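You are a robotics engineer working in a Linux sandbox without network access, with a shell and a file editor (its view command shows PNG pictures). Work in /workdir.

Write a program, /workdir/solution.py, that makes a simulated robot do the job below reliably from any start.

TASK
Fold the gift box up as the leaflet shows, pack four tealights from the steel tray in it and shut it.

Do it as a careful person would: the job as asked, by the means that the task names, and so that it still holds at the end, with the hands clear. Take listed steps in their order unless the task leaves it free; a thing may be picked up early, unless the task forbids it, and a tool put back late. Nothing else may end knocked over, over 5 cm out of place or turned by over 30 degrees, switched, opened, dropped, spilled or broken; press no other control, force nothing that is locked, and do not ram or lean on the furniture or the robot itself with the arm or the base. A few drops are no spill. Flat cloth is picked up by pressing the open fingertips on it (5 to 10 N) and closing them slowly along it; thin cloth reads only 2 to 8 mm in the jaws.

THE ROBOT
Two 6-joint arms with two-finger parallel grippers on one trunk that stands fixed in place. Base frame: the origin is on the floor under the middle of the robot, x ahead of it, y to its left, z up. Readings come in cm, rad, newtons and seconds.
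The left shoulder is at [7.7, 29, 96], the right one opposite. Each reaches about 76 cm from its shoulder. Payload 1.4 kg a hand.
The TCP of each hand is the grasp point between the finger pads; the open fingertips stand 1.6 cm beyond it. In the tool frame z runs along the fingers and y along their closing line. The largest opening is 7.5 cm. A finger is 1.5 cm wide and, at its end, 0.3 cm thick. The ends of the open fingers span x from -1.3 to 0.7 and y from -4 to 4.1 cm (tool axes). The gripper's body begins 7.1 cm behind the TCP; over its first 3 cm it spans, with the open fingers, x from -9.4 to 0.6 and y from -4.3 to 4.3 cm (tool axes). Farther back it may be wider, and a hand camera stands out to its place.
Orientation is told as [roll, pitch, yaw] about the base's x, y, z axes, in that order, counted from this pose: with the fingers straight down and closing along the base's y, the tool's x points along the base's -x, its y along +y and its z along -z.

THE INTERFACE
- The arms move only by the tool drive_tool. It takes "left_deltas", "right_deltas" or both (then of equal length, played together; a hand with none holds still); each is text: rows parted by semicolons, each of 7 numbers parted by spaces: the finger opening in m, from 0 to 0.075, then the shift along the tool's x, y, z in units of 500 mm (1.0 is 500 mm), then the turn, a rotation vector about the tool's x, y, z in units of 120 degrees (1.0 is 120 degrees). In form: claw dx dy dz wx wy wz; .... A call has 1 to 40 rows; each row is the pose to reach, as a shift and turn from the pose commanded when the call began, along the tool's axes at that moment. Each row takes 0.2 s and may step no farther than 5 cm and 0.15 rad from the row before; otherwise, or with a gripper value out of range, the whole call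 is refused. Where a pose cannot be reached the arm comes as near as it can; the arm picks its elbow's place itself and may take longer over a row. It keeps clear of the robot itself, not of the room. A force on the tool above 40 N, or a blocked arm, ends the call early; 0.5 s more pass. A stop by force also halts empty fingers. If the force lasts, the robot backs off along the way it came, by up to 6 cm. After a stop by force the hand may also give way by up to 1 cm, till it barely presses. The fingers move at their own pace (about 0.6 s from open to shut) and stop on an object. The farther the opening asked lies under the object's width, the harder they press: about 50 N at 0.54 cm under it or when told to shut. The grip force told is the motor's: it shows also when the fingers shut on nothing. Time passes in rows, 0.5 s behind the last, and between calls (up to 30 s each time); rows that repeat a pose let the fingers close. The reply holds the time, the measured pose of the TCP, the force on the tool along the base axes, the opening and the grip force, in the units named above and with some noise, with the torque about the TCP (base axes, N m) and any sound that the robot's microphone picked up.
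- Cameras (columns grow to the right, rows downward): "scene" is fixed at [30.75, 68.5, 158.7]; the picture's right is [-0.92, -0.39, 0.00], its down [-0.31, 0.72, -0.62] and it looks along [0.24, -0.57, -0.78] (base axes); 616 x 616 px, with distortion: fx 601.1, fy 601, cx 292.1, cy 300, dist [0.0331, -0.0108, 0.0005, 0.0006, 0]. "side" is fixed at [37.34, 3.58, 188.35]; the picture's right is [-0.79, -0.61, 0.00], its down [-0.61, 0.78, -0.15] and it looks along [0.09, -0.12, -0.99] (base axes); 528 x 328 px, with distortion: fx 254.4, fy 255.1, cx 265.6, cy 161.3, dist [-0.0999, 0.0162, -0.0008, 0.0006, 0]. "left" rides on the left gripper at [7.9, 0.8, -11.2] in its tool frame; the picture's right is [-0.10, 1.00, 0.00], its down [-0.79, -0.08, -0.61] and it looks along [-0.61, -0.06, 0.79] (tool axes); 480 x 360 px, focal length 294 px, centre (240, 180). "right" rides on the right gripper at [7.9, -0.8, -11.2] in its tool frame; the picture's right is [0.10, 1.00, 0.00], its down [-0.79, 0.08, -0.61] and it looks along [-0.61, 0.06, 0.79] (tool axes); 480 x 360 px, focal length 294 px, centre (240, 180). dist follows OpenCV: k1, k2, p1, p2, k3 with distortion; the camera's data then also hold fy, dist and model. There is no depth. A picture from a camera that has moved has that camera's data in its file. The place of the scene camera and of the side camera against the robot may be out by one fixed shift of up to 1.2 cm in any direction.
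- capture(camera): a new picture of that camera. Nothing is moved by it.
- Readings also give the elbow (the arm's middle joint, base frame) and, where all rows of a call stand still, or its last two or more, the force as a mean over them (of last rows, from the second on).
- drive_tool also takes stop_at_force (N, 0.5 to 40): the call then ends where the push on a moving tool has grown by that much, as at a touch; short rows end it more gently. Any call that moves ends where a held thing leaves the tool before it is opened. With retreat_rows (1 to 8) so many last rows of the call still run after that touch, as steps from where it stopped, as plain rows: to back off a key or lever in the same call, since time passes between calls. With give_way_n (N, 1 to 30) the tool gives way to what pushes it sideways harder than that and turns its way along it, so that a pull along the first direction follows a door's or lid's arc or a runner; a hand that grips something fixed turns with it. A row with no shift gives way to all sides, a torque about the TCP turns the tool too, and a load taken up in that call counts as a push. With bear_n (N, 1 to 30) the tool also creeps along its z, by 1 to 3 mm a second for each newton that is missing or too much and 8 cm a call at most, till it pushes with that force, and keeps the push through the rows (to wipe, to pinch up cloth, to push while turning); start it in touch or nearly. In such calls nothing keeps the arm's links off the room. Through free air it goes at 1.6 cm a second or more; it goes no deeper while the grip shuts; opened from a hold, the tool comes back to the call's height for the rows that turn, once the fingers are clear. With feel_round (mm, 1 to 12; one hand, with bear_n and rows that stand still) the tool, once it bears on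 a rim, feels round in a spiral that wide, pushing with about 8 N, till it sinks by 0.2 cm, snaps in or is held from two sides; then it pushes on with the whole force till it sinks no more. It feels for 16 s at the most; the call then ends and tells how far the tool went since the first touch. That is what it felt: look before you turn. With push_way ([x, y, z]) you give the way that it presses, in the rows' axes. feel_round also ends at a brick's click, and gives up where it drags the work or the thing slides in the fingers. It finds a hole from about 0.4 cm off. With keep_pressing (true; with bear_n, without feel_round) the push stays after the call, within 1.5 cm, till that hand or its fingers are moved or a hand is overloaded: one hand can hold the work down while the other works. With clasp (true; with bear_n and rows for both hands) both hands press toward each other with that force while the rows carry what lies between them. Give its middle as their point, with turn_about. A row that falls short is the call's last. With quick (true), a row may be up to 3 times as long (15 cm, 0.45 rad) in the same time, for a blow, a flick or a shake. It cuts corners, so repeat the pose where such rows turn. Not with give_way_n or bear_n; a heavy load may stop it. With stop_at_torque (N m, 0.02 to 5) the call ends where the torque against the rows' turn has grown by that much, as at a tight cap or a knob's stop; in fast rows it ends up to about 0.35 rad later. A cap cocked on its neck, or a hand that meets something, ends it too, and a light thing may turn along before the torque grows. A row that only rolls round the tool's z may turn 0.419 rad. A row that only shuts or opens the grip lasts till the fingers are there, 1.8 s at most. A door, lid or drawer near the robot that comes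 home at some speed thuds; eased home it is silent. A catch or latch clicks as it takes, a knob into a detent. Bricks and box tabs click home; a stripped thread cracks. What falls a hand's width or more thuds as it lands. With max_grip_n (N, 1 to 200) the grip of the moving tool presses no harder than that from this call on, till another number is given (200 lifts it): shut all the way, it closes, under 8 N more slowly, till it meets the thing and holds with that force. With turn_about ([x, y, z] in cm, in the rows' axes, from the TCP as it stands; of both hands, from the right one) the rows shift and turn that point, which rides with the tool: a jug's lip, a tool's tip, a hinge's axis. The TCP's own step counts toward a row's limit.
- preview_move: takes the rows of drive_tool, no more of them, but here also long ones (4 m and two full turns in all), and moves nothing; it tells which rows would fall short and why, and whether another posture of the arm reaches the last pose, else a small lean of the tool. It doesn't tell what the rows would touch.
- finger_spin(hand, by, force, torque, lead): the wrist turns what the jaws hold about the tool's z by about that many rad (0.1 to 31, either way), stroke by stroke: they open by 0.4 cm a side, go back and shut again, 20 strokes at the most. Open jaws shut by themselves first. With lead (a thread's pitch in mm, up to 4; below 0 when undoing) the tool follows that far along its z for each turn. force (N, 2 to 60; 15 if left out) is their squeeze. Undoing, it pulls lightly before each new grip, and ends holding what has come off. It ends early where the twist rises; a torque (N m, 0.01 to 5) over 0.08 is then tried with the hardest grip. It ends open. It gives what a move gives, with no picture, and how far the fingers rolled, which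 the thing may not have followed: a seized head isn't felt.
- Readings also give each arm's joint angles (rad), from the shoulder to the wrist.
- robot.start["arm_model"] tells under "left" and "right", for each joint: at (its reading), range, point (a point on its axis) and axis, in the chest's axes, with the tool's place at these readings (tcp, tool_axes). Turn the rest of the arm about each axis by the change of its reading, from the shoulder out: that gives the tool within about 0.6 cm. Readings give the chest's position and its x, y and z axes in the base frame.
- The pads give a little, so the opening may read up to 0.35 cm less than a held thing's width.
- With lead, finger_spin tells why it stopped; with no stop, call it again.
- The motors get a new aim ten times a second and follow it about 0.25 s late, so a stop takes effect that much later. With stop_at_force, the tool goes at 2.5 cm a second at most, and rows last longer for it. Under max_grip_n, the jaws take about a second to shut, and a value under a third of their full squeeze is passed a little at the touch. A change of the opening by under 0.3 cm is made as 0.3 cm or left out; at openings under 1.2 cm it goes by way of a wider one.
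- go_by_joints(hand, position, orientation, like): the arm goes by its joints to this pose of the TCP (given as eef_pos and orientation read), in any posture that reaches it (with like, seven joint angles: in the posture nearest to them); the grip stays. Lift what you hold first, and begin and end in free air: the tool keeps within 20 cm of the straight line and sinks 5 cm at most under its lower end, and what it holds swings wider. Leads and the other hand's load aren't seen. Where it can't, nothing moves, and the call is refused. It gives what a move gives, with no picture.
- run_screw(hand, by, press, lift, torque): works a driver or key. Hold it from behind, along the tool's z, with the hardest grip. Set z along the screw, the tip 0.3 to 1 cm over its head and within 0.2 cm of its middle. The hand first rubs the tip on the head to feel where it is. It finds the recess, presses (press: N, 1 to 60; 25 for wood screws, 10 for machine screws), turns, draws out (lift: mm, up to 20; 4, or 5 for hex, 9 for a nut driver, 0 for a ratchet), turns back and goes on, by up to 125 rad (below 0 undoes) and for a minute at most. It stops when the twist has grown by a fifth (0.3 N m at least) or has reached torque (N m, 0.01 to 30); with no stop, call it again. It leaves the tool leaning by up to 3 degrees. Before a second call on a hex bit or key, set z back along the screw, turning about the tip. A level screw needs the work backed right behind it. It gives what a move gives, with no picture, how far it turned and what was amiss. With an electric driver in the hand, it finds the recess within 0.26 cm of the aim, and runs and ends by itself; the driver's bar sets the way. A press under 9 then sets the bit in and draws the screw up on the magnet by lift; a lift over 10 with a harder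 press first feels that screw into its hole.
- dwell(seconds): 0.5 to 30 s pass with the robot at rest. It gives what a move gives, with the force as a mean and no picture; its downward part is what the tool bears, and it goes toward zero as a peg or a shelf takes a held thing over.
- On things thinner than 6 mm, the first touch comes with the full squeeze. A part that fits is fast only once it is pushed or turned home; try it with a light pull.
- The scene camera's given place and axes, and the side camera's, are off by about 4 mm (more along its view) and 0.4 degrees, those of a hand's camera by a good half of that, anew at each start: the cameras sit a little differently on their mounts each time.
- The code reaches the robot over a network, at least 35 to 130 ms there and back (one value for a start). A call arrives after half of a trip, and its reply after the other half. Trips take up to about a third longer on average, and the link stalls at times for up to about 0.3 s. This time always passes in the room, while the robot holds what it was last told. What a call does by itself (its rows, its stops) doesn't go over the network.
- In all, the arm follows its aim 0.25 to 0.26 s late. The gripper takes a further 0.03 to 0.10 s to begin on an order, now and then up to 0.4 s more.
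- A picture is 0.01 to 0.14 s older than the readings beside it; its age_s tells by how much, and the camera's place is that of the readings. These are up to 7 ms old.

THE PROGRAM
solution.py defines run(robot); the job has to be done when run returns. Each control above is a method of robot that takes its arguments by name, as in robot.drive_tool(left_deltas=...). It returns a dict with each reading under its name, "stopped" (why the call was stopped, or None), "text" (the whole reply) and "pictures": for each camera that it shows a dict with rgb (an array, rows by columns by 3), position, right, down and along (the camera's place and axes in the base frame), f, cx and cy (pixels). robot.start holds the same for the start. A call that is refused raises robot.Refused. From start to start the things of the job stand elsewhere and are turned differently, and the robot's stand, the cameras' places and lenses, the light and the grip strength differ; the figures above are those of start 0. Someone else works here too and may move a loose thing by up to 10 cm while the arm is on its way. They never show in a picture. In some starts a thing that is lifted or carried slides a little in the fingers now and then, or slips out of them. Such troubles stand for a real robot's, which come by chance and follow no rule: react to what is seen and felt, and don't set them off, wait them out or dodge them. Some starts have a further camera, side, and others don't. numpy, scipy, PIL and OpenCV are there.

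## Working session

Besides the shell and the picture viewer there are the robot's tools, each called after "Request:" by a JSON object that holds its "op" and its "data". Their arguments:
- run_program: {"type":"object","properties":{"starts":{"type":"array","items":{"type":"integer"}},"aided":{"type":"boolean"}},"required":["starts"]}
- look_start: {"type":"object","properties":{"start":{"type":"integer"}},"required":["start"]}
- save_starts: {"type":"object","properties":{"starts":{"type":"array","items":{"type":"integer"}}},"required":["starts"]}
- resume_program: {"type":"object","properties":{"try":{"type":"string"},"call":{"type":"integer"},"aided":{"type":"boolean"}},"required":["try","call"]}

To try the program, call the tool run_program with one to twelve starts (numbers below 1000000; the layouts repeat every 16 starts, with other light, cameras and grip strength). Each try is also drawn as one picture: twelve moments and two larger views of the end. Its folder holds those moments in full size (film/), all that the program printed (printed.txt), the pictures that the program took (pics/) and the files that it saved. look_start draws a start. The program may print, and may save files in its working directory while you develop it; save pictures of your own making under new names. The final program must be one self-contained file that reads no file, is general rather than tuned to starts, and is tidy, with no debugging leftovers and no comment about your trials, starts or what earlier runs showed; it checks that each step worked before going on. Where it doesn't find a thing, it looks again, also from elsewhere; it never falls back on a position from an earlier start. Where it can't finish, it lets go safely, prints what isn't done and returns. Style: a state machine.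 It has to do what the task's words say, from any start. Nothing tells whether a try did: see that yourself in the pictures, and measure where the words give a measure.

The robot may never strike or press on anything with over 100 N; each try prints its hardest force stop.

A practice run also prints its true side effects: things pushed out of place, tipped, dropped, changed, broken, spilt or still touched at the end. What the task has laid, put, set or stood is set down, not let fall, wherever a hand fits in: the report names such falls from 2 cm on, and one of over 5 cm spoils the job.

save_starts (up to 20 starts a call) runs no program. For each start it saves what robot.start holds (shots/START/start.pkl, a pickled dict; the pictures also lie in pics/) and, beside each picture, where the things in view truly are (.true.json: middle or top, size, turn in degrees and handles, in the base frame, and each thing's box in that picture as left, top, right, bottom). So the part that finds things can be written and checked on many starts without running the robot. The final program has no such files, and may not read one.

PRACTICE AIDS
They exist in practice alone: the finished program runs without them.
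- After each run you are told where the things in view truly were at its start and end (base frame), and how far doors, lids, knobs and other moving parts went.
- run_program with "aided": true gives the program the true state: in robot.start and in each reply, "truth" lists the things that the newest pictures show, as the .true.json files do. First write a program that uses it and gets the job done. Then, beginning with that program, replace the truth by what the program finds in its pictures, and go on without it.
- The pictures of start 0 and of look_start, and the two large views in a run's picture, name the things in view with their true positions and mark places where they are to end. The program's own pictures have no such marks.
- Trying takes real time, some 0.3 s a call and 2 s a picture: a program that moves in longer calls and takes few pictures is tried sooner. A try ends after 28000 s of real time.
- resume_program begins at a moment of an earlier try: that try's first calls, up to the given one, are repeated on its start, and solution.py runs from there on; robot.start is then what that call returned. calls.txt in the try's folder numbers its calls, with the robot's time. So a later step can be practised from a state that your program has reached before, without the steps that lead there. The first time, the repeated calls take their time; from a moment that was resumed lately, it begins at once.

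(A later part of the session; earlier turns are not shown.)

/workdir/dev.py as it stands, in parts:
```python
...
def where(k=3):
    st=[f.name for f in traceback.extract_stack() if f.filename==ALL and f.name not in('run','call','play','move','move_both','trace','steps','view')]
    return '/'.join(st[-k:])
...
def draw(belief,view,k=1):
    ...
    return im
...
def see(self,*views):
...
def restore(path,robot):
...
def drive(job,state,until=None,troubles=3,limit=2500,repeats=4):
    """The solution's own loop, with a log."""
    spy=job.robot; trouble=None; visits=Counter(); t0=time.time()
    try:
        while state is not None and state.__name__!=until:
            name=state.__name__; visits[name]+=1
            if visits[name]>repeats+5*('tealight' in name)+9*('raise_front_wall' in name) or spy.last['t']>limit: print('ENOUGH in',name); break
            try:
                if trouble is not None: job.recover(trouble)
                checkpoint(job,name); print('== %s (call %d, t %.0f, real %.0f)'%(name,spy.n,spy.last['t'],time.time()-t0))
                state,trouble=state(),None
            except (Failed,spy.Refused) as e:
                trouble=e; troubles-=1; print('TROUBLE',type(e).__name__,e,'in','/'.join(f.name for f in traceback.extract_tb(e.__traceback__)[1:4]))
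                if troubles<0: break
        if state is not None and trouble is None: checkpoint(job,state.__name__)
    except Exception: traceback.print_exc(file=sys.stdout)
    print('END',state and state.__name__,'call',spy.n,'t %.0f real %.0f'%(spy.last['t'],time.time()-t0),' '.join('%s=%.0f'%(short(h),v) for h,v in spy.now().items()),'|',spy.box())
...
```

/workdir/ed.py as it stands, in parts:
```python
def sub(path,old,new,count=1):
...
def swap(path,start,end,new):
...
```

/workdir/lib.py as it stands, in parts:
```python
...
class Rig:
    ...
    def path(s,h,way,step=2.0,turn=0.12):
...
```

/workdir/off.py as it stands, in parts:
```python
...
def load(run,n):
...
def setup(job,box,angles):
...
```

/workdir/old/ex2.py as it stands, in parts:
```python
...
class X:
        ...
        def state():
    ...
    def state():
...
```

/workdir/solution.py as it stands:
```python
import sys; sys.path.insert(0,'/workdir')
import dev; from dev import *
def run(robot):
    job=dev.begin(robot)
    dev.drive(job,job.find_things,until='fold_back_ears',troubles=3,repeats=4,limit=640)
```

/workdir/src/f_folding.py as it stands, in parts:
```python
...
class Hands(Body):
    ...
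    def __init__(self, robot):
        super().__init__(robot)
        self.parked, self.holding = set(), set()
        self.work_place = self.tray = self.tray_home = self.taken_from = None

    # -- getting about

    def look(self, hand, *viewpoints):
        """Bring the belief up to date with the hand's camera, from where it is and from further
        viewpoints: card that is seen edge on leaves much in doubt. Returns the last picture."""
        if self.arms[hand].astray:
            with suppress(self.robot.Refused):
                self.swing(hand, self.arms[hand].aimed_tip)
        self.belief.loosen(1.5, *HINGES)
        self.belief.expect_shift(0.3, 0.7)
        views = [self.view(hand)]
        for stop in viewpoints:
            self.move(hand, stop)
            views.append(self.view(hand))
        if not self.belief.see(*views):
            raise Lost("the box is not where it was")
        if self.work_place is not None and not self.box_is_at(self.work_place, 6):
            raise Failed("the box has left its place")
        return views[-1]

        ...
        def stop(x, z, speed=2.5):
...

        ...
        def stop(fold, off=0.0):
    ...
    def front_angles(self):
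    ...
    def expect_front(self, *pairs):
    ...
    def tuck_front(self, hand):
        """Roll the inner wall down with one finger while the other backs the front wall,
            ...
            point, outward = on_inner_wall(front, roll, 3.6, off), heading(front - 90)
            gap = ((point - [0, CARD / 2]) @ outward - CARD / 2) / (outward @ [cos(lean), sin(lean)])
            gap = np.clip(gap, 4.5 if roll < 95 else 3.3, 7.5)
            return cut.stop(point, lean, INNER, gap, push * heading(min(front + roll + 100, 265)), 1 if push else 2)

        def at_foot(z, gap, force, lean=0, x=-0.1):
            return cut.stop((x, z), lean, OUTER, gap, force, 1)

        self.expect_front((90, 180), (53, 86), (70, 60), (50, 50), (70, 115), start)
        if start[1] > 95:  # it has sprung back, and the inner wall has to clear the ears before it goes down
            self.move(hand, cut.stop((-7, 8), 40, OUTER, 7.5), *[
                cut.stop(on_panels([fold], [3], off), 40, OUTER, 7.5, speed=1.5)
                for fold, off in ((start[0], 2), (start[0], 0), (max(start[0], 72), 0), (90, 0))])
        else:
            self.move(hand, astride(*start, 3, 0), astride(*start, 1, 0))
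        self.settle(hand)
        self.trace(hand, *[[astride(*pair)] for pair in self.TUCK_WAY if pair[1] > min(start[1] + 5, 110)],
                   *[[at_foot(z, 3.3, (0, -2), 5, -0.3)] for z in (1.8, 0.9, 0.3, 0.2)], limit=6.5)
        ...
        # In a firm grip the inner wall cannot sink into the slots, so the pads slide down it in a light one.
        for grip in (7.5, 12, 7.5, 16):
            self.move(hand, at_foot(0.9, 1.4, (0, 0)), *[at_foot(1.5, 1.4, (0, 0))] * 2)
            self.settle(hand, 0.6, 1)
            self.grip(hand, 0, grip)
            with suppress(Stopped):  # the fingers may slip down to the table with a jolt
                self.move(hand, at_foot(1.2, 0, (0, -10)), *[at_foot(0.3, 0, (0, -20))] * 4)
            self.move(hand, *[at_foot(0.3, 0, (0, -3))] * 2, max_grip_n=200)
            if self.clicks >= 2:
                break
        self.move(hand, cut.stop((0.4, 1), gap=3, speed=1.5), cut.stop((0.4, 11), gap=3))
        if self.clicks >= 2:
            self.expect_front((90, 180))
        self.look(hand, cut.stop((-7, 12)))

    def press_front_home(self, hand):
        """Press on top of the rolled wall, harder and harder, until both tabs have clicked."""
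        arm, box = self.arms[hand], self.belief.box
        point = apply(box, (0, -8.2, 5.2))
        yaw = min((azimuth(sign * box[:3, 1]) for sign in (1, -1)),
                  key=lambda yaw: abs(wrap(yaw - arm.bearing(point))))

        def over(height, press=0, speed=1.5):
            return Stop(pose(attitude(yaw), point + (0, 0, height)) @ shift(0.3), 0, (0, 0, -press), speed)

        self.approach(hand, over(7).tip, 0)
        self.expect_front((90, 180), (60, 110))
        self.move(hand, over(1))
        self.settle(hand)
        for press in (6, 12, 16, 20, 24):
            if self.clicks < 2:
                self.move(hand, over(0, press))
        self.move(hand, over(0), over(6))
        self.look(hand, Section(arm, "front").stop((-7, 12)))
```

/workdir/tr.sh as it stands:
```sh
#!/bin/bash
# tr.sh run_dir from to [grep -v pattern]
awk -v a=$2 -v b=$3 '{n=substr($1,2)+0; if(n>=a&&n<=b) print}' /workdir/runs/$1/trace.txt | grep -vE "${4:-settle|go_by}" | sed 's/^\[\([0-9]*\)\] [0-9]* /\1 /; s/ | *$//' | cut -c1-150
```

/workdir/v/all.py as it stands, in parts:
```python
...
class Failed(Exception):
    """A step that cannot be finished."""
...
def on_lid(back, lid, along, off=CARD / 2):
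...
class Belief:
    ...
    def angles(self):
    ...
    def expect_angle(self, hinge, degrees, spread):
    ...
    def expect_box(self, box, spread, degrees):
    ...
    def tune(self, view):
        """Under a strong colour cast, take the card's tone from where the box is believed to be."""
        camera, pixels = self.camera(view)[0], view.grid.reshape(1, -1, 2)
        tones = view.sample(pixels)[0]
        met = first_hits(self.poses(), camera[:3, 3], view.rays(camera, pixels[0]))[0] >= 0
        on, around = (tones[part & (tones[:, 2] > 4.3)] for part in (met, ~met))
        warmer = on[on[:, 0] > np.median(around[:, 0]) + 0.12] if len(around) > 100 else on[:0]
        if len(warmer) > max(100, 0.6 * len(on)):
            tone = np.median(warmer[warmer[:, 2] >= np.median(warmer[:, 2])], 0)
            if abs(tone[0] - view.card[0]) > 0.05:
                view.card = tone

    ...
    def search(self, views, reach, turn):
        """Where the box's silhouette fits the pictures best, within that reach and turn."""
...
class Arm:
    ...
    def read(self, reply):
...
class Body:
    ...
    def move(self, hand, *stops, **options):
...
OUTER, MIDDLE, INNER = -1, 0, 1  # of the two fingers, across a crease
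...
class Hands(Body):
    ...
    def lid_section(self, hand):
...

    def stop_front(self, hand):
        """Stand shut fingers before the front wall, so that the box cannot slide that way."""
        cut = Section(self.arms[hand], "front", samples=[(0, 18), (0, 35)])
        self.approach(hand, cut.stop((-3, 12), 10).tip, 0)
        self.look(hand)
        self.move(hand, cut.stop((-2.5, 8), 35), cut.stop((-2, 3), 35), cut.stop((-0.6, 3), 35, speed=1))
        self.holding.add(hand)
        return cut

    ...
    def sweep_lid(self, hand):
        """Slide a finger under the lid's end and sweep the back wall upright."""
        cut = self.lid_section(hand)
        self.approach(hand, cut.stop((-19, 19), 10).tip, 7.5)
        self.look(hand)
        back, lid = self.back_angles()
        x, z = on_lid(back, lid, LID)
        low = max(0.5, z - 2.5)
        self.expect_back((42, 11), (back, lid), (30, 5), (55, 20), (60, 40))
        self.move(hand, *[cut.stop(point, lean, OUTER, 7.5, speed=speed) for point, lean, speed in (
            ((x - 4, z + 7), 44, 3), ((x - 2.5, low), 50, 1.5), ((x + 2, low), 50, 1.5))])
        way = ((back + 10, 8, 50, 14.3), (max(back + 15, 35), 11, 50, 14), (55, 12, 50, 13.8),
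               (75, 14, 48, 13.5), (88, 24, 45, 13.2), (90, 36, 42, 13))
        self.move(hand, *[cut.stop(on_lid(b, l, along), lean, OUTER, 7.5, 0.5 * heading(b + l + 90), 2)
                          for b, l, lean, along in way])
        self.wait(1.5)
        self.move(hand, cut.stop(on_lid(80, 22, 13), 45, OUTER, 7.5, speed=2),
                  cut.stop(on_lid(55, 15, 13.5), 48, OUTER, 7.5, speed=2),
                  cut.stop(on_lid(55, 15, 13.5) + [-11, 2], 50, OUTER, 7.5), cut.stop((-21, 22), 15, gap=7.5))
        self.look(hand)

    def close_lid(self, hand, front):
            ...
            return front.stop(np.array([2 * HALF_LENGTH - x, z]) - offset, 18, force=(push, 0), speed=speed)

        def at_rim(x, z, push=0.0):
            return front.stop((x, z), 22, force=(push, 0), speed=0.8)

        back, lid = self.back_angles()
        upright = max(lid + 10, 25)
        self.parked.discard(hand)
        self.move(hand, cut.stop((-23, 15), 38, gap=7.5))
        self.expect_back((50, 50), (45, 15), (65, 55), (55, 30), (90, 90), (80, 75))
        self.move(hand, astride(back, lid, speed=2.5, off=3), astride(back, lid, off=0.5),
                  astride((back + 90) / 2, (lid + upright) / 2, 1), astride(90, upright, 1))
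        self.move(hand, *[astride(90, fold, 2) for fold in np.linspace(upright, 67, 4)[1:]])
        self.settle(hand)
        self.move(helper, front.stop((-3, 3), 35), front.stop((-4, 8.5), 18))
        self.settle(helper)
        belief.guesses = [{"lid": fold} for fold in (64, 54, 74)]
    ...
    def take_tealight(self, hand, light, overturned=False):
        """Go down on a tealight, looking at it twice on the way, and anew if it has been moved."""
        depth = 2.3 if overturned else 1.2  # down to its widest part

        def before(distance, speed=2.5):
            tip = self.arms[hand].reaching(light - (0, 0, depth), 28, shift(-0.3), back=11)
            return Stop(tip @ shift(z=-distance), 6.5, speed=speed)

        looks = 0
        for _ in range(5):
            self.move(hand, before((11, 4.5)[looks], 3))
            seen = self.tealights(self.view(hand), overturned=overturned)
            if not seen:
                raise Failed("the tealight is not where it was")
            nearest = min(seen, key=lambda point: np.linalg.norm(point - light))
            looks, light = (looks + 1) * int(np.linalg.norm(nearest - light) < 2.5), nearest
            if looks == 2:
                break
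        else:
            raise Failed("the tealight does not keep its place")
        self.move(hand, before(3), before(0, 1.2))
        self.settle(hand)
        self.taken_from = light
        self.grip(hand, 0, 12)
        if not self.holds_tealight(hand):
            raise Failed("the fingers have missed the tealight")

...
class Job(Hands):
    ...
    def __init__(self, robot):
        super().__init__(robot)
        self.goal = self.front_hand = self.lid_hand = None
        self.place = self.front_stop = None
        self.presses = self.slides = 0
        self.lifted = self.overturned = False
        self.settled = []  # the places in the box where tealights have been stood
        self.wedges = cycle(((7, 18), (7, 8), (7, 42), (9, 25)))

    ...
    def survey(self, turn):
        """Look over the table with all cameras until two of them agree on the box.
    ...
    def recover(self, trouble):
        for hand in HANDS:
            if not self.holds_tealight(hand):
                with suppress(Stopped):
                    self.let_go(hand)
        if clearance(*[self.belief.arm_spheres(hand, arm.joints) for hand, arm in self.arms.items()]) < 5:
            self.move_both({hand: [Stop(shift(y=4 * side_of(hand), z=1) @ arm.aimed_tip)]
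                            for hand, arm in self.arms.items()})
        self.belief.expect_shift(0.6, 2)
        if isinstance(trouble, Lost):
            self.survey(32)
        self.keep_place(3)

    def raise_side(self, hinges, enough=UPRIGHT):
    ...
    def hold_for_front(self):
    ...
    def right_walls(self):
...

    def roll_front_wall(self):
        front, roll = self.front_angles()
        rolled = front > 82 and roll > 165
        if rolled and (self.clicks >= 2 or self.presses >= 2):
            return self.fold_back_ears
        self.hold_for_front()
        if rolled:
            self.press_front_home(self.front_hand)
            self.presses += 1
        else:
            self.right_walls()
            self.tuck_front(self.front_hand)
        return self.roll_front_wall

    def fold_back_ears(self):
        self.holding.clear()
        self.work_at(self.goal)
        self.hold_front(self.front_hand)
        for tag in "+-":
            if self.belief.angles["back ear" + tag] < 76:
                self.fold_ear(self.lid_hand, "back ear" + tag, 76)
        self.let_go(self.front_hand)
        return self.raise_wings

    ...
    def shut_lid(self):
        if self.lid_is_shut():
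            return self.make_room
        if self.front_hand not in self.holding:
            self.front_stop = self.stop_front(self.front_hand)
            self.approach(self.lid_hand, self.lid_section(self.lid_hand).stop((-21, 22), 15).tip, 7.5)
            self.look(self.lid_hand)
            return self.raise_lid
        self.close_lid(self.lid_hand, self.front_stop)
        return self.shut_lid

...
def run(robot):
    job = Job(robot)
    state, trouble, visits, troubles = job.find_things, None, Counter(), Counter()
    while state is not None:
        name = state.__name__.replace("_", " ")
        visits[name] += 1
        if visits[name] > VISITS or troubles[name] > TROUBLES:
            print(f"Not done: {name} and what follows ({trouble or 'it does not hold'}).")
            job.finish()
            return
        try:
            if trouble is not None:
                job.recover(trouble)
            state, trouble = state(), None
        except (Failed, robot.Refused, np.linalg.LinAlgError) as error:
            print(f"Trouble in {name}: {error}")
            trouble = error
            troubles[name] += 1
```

View /workdir/v/a.png

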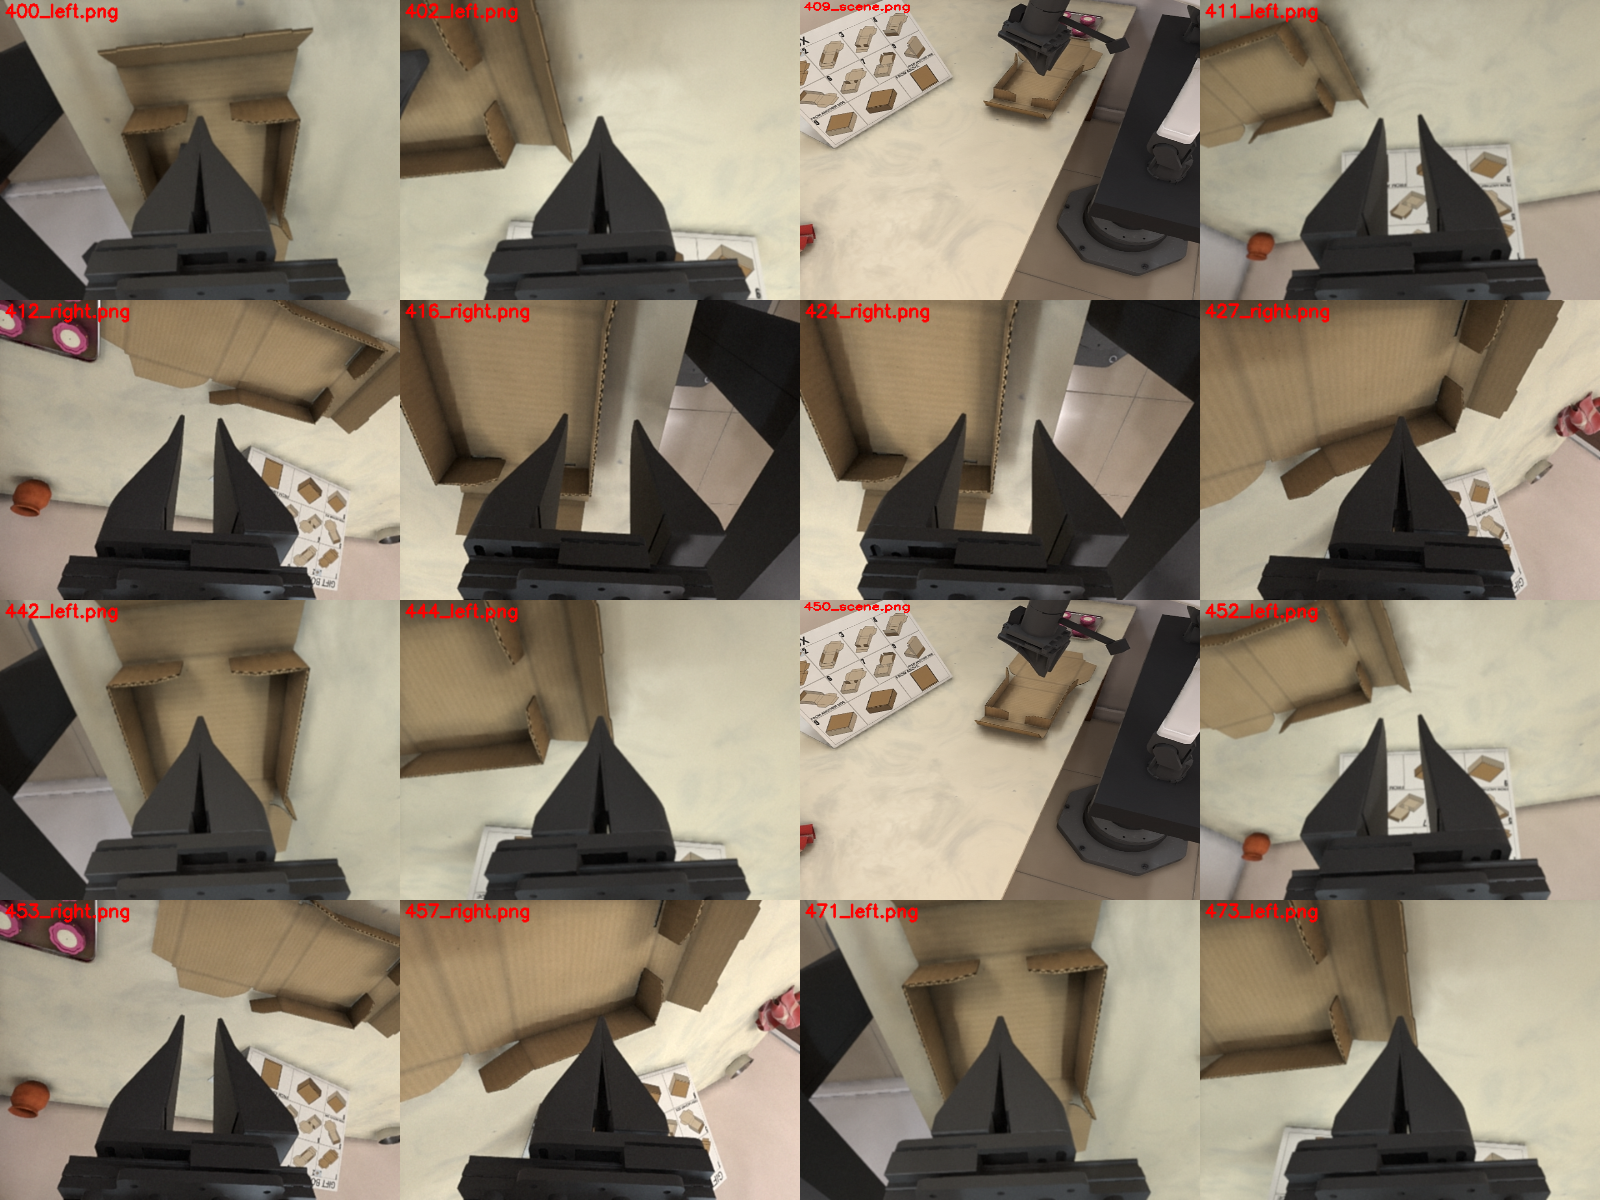

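```bash
cd /workdir && cp -r src src_120 && python - <<'E'
from ed import *
s=open('src/f_folding.py').read()
s=s[:s.index("\n    def press_front_home")]
open('src/f_folding.py','w').write(s)
sub('f',"""        self.expect_front((90, 180), (53, 86), (70, 60), (50, 50), (70, 115), start)
        if start[1] > 95:""","""        self.expect_front((52, 88), (52, 115), (90, 180), (50, 50), (70, 60), (20, 50), start)
        if start[1] > 70:""")
sub('f',"""        self.move(hand, cut.stop((0.4, 1), gap=3, speed=1.5), cut.stop((0.4, 11), gap=3))
        if self.clicks >= 2:
            self.expect_front((90, 180))
""","""        if self.clicks >= 2:
            self.expect_front((90, 180))
        elif cut.where(MIDDLE)[1] > 2:  # the inner wall has caught on the way
            self.expect_front((52, 88), (52, 115), (50, 50), (20, 50), start)
        self.move(hand, cut.stop((0.4, 1), gap=3, speed=1.5), cut.stop((0.4, 11), gap=3))
""")
swap('h',"    def roll_front_wall(self):","    def fold_back_ears(self):",'''    def roll_front_wall(self):
        """It stays rolled only when its tabs hold; unless they were heard to click, it is tucked once more."""
        front, roll = self.front_angles()
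        rolled = front > 82 and roll > 165
        if rolled and (self.clicks >= 2 or self.was_rolled):
            return self.fold_back_ears
        if front < 30:
            return self.raise_front_wall
        self.hold_for_front()
        self.right_walls()
        self.tuck_front(self.front_hand)
        self.was_rolled = rolled
        return self.roll_front_wall

''')
sub('h',"""        self.presses = self.slides = 0
        self.lifted = self.overturned = False""","""        self.slides = 0
        self.was_rolled = self.lifted = self.overturned = False""")
# a fresh survey lets an unconvincing picture pass
sub('f',"""        if not self.belief.see(*views):
            raise Lost""","""        if not self.belief.see(*views) and not (self.surveyed and self.belief.guesses == [{}]):
            raise Lost""")
sub('f',"""        self.work_place = self.tray = self.tray_home = self.taken_from = None
""","""        self.work_place = self.tray = self.tray_home = self.taken_from = None
        self.surveyed = False  # while all cameras have just agreed, a picture that shows too little may pass
""")
sub('h',"""            self.survey(32)
""","""            self.survey(32)
            self.surveyed = True
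""")
sub('h',"""            state, trouble = state(), None
        except""","""            state, trouble = state(), None
            job.surveyed = False
        except""")
# second viewpoint on the raised lid
sub('g',"""cut.stop(on_lid(55, 15, 13.5) + [-11, 2], 50, OUTER, 7.5), cut.stop((-21, 22), 15, gap=7.5))
        self.look(hand)
""","""cut.stop(on_lid(55, 15, 13.5) + [-11, 2], 50, OUTER, 7.5), cut.stop((-21, 22), 15, gap=7.5))
        self.look(hand, self.behind_lid(hand))
""")
sub('g',"""    def stop_front(self, hand):""","""    def behind_lid(self, hand):
        return self.lid_section(hand).stop((-23, 15), 38, gap=7.5)

    def stop_front(self, hand):""")
sub('g',"self.move(hand, cut.stop((-23, 15), 38, gap=7.5))","self.move(hand, self.behind_lid(hand))")
sub('h',"""            self.look(self.lid_hand)
""","""            self.look(self.lid_hand, self.behind_lid(self.lid_hand))
""")
sub('d',"""        on, around = (tones[part & (tones[:, 2] > 4.3)] for part in (met, ~met))""",
"""        plain = (tones[:, 2] > 4.3) & (tones[:, 1] < 0.33)  # neither dark nor pink
        on, around = tones[met & plain], tones[~met & plain]""")
sub('g',"""            if not seen:
                raise Failed("the tealight is not where it was")
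""","""            if not seen and overturned and looks:  # from near by, it merges with its reflection in the tray
                break
            if not seen:
                raise Failed("the tealight is not where it was")
""")
E
sed -i 's/                state,trouble=state(),None/                state,trouble=state(),None; job.surveyed=False/' dev.py
python off.py; python - <<'E'
import cv2,glob,numpy as np
print(open('/workdir/runs/120_start68/printed.txt').read())
ps=[p for p in sorted(glob.glob('/workdir/runs/120_start68/pics/*.png'))]
k=[i for i,p in enumerate(ps) if 'scene' in p][2]
ps=[p for p in ps[k-3:k+16] if 'side' not in p][:16]
ims=[]
for p in ps[:16]:
    im=cv2.imread(p); cv2.putText(im,p.split('/')[-1],(5,20),0,0.7,(0,0,255),2); ims.append(cv2.resize(im,(400,300)))
while len(ims)%4: ims.append(ims[0]*0)
cv2.imwrite('/workdir/v/a.png',np.vstack([np.hstack(ims[i:i+4]) for i in range(0,len(ims),4)]))
E
```

```text
705 True [0.34 0.09 4.44] [0.17 0.01 4.76] [(np.float64(80.0), np.float64(83.55000000000003))]
694 True [0.35 0.09 4.43] [0.17 0.   4.76] [(np.float64(80.0), np.float64(83.55000000000003)), (np.float64(85.0), np.float64(83.55000000000003))]
700 True [0.38 0.09 4.55] [0.18 0.   4.8 ] [(np.float64(85.0), np.float64(83.55000000000003)), (np.float64(224.0), np.float64(166.1))]
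(200, 170) [-0.11 -0.11  4.28]
(20, 150) [ 0.15 -0.    4.83]
(240, 100) [0.32 0.08 4.59]
(350, 100) [-0.05 -0.09  5.3 ]
(100, 190) [0.43 0.21 3.98]
692 [(array([ 41. , -37.5,  75. ]), array([2.51, 3.64]), np.float64(0.98))]
694 []
[[0.47 0.62 4.31]
 [0.42 0.65 4.21]
 [0.35 0.65 4.  ]
 [0.35 0.68 4.14]
 [0.37 0.74 4.24]
 [0.32 0.68 4.44]
 [0.28 0.64 4.68]
 [0.25 0.61 4.75]
 [0.23 0.59 4.77]
 [0.23 0.63 4.77]
 [0.25 0.63 4.81]
 [0.25 0.66 4.82]]
Trouble in raise lid: the box is not where it was
Trouble in shut lid: the box is not where it was
Trouble in shut lid: the box is not where it was
Trouble in shut lid: the box is not where it was
Trouble in shut lid: the box is not where it was
Trouble in shut lid: the box is not where it was
Trouble in shut lid: the box is not where it was
```

View /workdir/v/a.png

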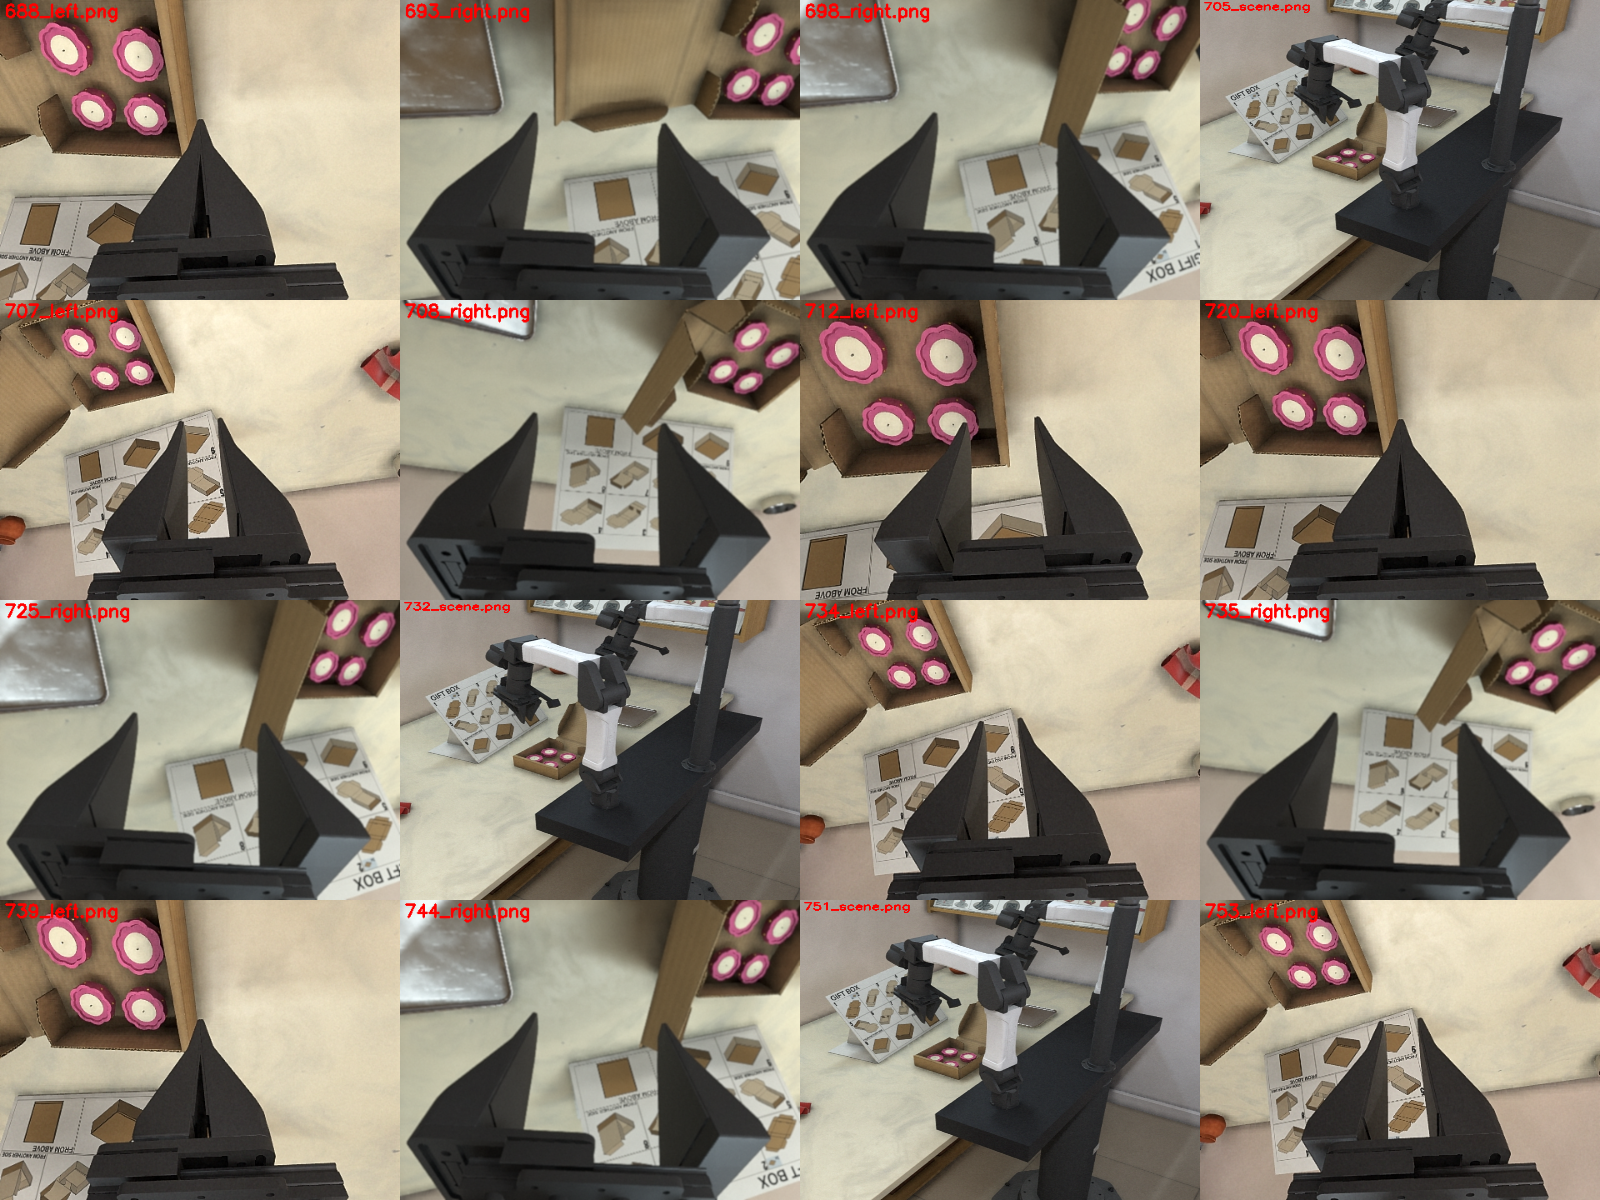

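```bash
cd /workdir && cat > t68.py <<'E'
from off import *
A={'front':89.5,'rim':80,'inner':99,'side+':89,'side-':91,'front ear+':89,'front ear-':89,'back ear+':85,'back ear-':84,'wing+':97,'wing-':97,'flap':57,'back':42,'lid':11}
job,v=load('120_start68',720); setup(job,(39,7,180),A); b=job.belief; b.expect_box(b.search([v],14,28),1,3); print(b.see(v),dev.FITS[-1],b.x[:3]); box=(b.x[0],b.x[1],np.degrees(b.x[2]))
ims=[]
for n in (698,725,744,693,708):
    job,v=load('120_start68',n); v.gaps['right']=7.5; setup(job,box,A); b=job.belief; c0=v.card.copy(); dev.FITS.clear()
    if n==693: b.expect_angle('back',16,5); b.expect_angle('lid',3,3)
    ok=b.see(v); print(n,ok,c0,v.card,np.round(dev.FITS),{k:round(a) for k,a in b.angles.items() if k in('back','lid','flap')}); ims.append(draw(b,v))
cv2.imwrite('v/a.png',np.hstack(ims[:3]))
E
python t68.py
```

```text
True (np.float64(100.0), np.float64(94.5)) [38.6   6.16  3.13]
698 True [0.53 0.17 4.48] [0.53 0.17 4.48] [[59. 93.]
 [39. 72.]] {'back': 42, 'lid': 11, 'flap': 57}
725 False [0.53 0.18 4.5 ] [0.48 0.16 4.56] [[48. 91.]
 [34. 74.]] {'back': 42, 'lid': 11, 'flap': 57}
744 True [0.54 0.18 4.48] [0.47 0.16 4.54] [[ 73. 110.]
 [ 35.  71.]] {'back': 39, 'lid': 12, 'flap': 57}
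693 True [0.4  0.13 4.79] [0.4  0.13 4.79] [[118. 149.]
 [121. 149.]] {'back': 14, 'lid': 2, 'flap': 56}
708 True [0.53 0.18 4.46] [0.53 0.18 4.46] [[159. 152.]] {'back': 39, 'lid': 13, 'flap': 57}
```

View /workdir/v/a.png

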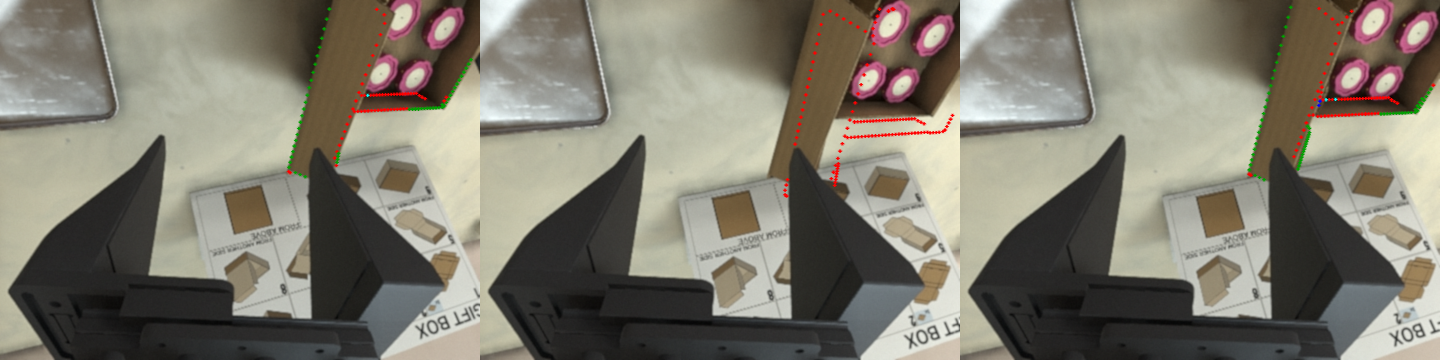

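```bash
cd /workdir && ls runs/121_start78/cp | tail -6; cat > exp122.py <<'E'
import sys; sys.path.insert(0,'/workdir')
import dev; from dev import *
def run(robot):
    job,name=dev.restore('/workdir/runs/121_start78/cp/284_roll_front_wall.pkl',robot)
    dev.drive(job,getattr(job,name),until='fold_back_ears',troubles=3,repeats=3)
E
cp exp122.py solution.py
```

```text
244_raise_front_wall.pkl
244_roll_front_wall.pkl
284_roll_front_wall.pkl
324_roll_front_wall.pkl
363_roll_front_wall.pkl
402_roll_front_wall.pkl
```

Request:
{"op": "resume_program", "data": {"try": "runs/121_start78", "call": 284, "aided": true}}

```text
start 78: the program ran to its end; ended at 514 s after 26 calls; force stops 0; side effects: gift tray was pushed out of place; gift is still touched; picture: runs/122_start78/film.png
truly, at the start (base frame, cm): gift box middle [46.2, 42.2, 74.1], turned 170.0 degrees; tealight middle [47.8, -9.3, 75.4], turned 147.0 degrees; gift box inside top [46.1, 42.0, 74.3], turned 170.0 degrees; tealight middle [36.0, -12.3, 75.4], turned -153.0 degrees; tealight middle [42.8, -16.8, 75.4], turned -173.0 degrees; tealight middle [40.9, -4.8, 75.4], turned 167.0 degrees; gift box right lid wing middle [33.0, 22.2, 74.1], turned to 0.0 degrees (shut 90.0, open 0.0); gift box lid middle [42.5, 20.9, 74.1], turned to 0.0 degrees (shut 90.0, open 0.0); gift box right back ear middle [33.9, 33.1, 74.1], turned to 0.0 degrees (shut 90.0, open 0.0); gift box lid flap middle [40.8, 10.9, 74.1], turned to 0.0 degrees (shut 90.0, open 0.0); leaflet middle [43.0, -59.4, 125.3], turned -180.0 degrees; gift box back wall middle [44.3, 31.3, 74.1], turned to -0.0 degrees (shut 90.0, open 0.0); gift box left lid wing middle [51.9, 19.0, 74.1], turned to 0.0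 degrees (shut 90.0, open 0.0); gift box right side middle [35.7, 44.0, 74.1], turned to 0.0 degrees (shut 90.0, open 0.0); steel tray middle [41.9, -10.8, 74.6], turned -33.0 degrees; gift box left back ear middle [54.7, 29.6, 74.1], turned to 0.0 degrees (shut 90.0, open 0.0)
truly, at the end (base frame, cm): gift box middle [39.6, 8.3, 74.1], turned -179.0 degrees; tealight middle [46.1, -35.3, 75.4], turned 179.0 degrees; gift box inside top [39.6, 8.1, 74.3], turned -179.0 degrees; tealight middle [37.8, -44.2, 75.4], turned -121.0 degrees; tealight middle [46.0, -44.3, 75.4], turned -141.0 degrees; tealight middle [37.9, -35.2, 75.4], turned -161.0 degrees; gift box back wall middle [39.8, -2.8, 74.2], turned to 0.0 degrees (shut 90.0, open 0.0); gift box right back ear middle [31.1, -2.8, 76.5], turned to -10.5 degrees (shut 90.0, open 0.0); gift box right side middle [31.4, 8.1, 76.6], turned to 88.8 degrees (shut 90.0, open 0.0); gift box wall top middle [39.5, 16.6, 79.0], turned to 80.9 degrees (shut 90.0, open 0.0); gift box left back ear middle [49.3, -2.2, 76.6], turned to -30.2 degrees (shut 90.0, open 0.0); gift box left side middle [47.7, 8.4, 76.6], turned to 91.4 degrees (shut 90.0, open 0.0); gift box front wall middle [39.5, 17.0, 76.6], turned to 89.5 degrees (shut 90.0, open 0.0); gift box inner wall middle [39.5, 16.2, 76.7], turned to 98.1 degrees (shut 90.0, open 0.0); gift box right front ear middle [34.2, 16.5, 76.6], turned to 89.6 degrees (shut 90.0, open 0.0); gift box lid middle [40.0, -13.3, 74.2], turned to -0.0 degrees (shut 90.0, open 0.0)
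truly, parts that move: gift box right lid wing turns from 90 (shut) to 0 (open) degrees: 0 at the start, 0 to 0.1 on the way, 0.1 at the end; gift box lid turns from 90 (shut) to 0 (open) degrees: 0 at the start, -0.1 to 0.1 on the way, -0 at the end; gift box right back ear turns from 90 (shut) to 0 (open) degrees: 0 at the start, -27 to 0 on the way, -10.5 at the end; gift box lid flap turns from 90 (shut) to 0 (open) degrees: 0 at the start, 0 to 0 on the way, 0 at the end; gift box back wall turns from 90 (shut) to 0 (open) degrees: -0 at the start, -0.2 to 0.8 on the way, 0 at the end; gift box left lid wing turns from 90 (shut) to 0 (open) degrees: 0 at the start, 0 to 0.1 on the way, 0.1 at the end; gift box right side turns from 90 (shut) to 0 (open) degrees: 0 at the start, 0 to 147.5 on the way, 88.8 at the end; gift box left back ear turns from 90 (shut) to 0 (open) degrees: 0 at the start, -63.9 to 0.1 on the way, -30.2 at the end
```

```bash
cd /workdir; cut -c1-200 runs/122_start78/log.txt; ./tr.sh 122_start78 284 330 | cut -c1-150
```

```text
== roll_front_wall (call 284, t 484, real 0)
[287] tuck_front le 56/64 x2 box -0.0 -0.2 1 z0.3 | fr=53~2(52) rim=45~5(59) in=45~5(30)* s+=89~7(88) fe+=89~6(89) be+=-10~4(-10) s-=94~1(91) fe-=90~6(90?) be-=-31~2(-30)
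   [300] roll_front_wall/tuck_front !! ['stopped in row 2 (left hand): the held thing left the tool']
   [304] roll_front_wall/tuck_front !! ['heard: click, click']
[310] tuck_front le 175/157 x1 box 0.3 -0.4 1 z0.3 | fr=90~1(90) rim=91~8(81) in=90~8(98)
== roll_front_wall (call 310, t 514, real 50)
END fold_back_ears call 310 t 514 real 50 bk=0 fr=90 in=98 be-=-30 fe-=90 w-=0 s-=91 lid=-0 fl=0 be+=-10 fe+=90 w+=0 s+=89 rim=81 | 39.6 8.3 -179
286 tuck_front/approach l 0.1,-13.8,13.8 err 0.1,-0.1,-0.2 g5.0 N0 F3
288 roll_front_wall/tuck_front l 0.4,-6.5,5.0 err 0.4,-0.7,-0.5 g7.5 N0 F4 | fr=74 | 39.6 8.2 -179
291 roll_front_wall/tuck_front l 0.2,-7.5,4.2 err 0.2,-0.3,-0.2 g4.7 N0 F2 | fr=75 in=31 rim=66
292 roll_front_wall/tuck_front l 0.3,-7.2,3.3 err 0.3,-0.1,-0.2 g4.4 N0 F5 | fr=79 in=35 rim=76
293 roll_front_wall/tuck_front l 0.2,-7.1,3.0 err 0.2,0.1,0.3 g3.8 N0 F6 | fr=84 in=38 rim=80
294 roll_front_wall/tuck_front l 0.2,-7.0,2.2 err 0.2,0.3,0.2 g3.5 N0 F6 | fr=87 in=43 s+=90 rim=88
295 roll_front_wall/tuck_front l -0.0,-7.0,1.1 err -0.0,0.3,0.1 g3.5 N1 F4 | fr=88 in=48 fe+=90 rim=94
296 roll_front_wall/tuck_front l -0.0,-7.0,0.6 err -0.1,0.3,0.1 g3.5 N0 F4 | in=49 rim=96
297 roll_front_wall/tuck_front l -0.1,-7.1,0.3 err -0.1,0.2,-0.1 g3.5 N0 F5 | in=51
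298 roll_front_wall/tuck_front l 0.0,-7.3,0.6 err 0.0,0.3,-0.3 g2.5 N4 F6 | in=62 | 39.6 8.2 -179 tilt 1
299 roll_front_wall/tuck_front l -0.2,-7.5,0.8 err -0.2,0.3,-0.1 g2.0 N13 F3 | fr=89 in=83 rim=82
300 roll_front_wall/tuck_front l -0.1,-8.0,0.7 err -0.1,0.1,-0.2 g1.3 N1 F0 | in=106 s+=88 rim=70 | 39.7 8.2 -179
301 roll_front_wall/tuck_front l -0.1,-7.9,0.7 err -0.1,0.2,-0.2 g1.3 N1 F4
302 roll_front_wall/tuck_front l -0.0,-8.0,1.1 err -0.0,0.1,-0.4 g1.3 N0 F3
303 tuck_front/grip l -0.0,-8.1,1.1 err -0.0,-0.1,-0.4 g0.9 N7 F2 | in=108 rim=72
304 roll_front_wall/tuck_front l -0.0,-8.4,-0.2 err -0.0,0.4,-0.5 g0.9 N9 F14 | in=99 rim=81 | 39.6 8.2 -179
305 roll_front_wall/tuck_front l -0.1,-8.4,0.1 err -0.1,0.4,-0.2 g0.8 N54 F2
306 roll_front_wall/tuck_front l -0.5,-8.1,11.0 err -0.5,0.2,-0.0 g3.0 N0 F3 | in=98 | 39.6 8.3 -179
309 tuck_front/look l 0.3,-15.6,11.9 err 0.3,0.0,-0.1 g0.0 N37 F4
```

```bash
cd /workdir && cat src/*.py > solution.py && cp solution.py sol123.py && awk 'length>116' solution.py | head; grep -n "press_front_home\|presses" solution.py; python -c "import ast;ast.parse(open('solution.py').read())"; (timeout 100 python mock.py 14 2>&1 | tail -5)
```

```text
Not done: roll front wall and what follows (it does not hold).
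== layout 14 calls 1643 pics 217 robot s 2375 cpu 19 goal [38.9  6. ]
     move_tray_aside/tray_is_aside/locate_tray {'short_deg': 5.9}
{'find_things': 4, 'move_tray_aside': 24, 'raise_first_side': 51, 'raise_far_side': 95, 'raise_near_side': 47, 'fold_front_ears': 105, 'raise_front_wall': 59, 'roll_front_wall': 1978, 'finish': 8}
```

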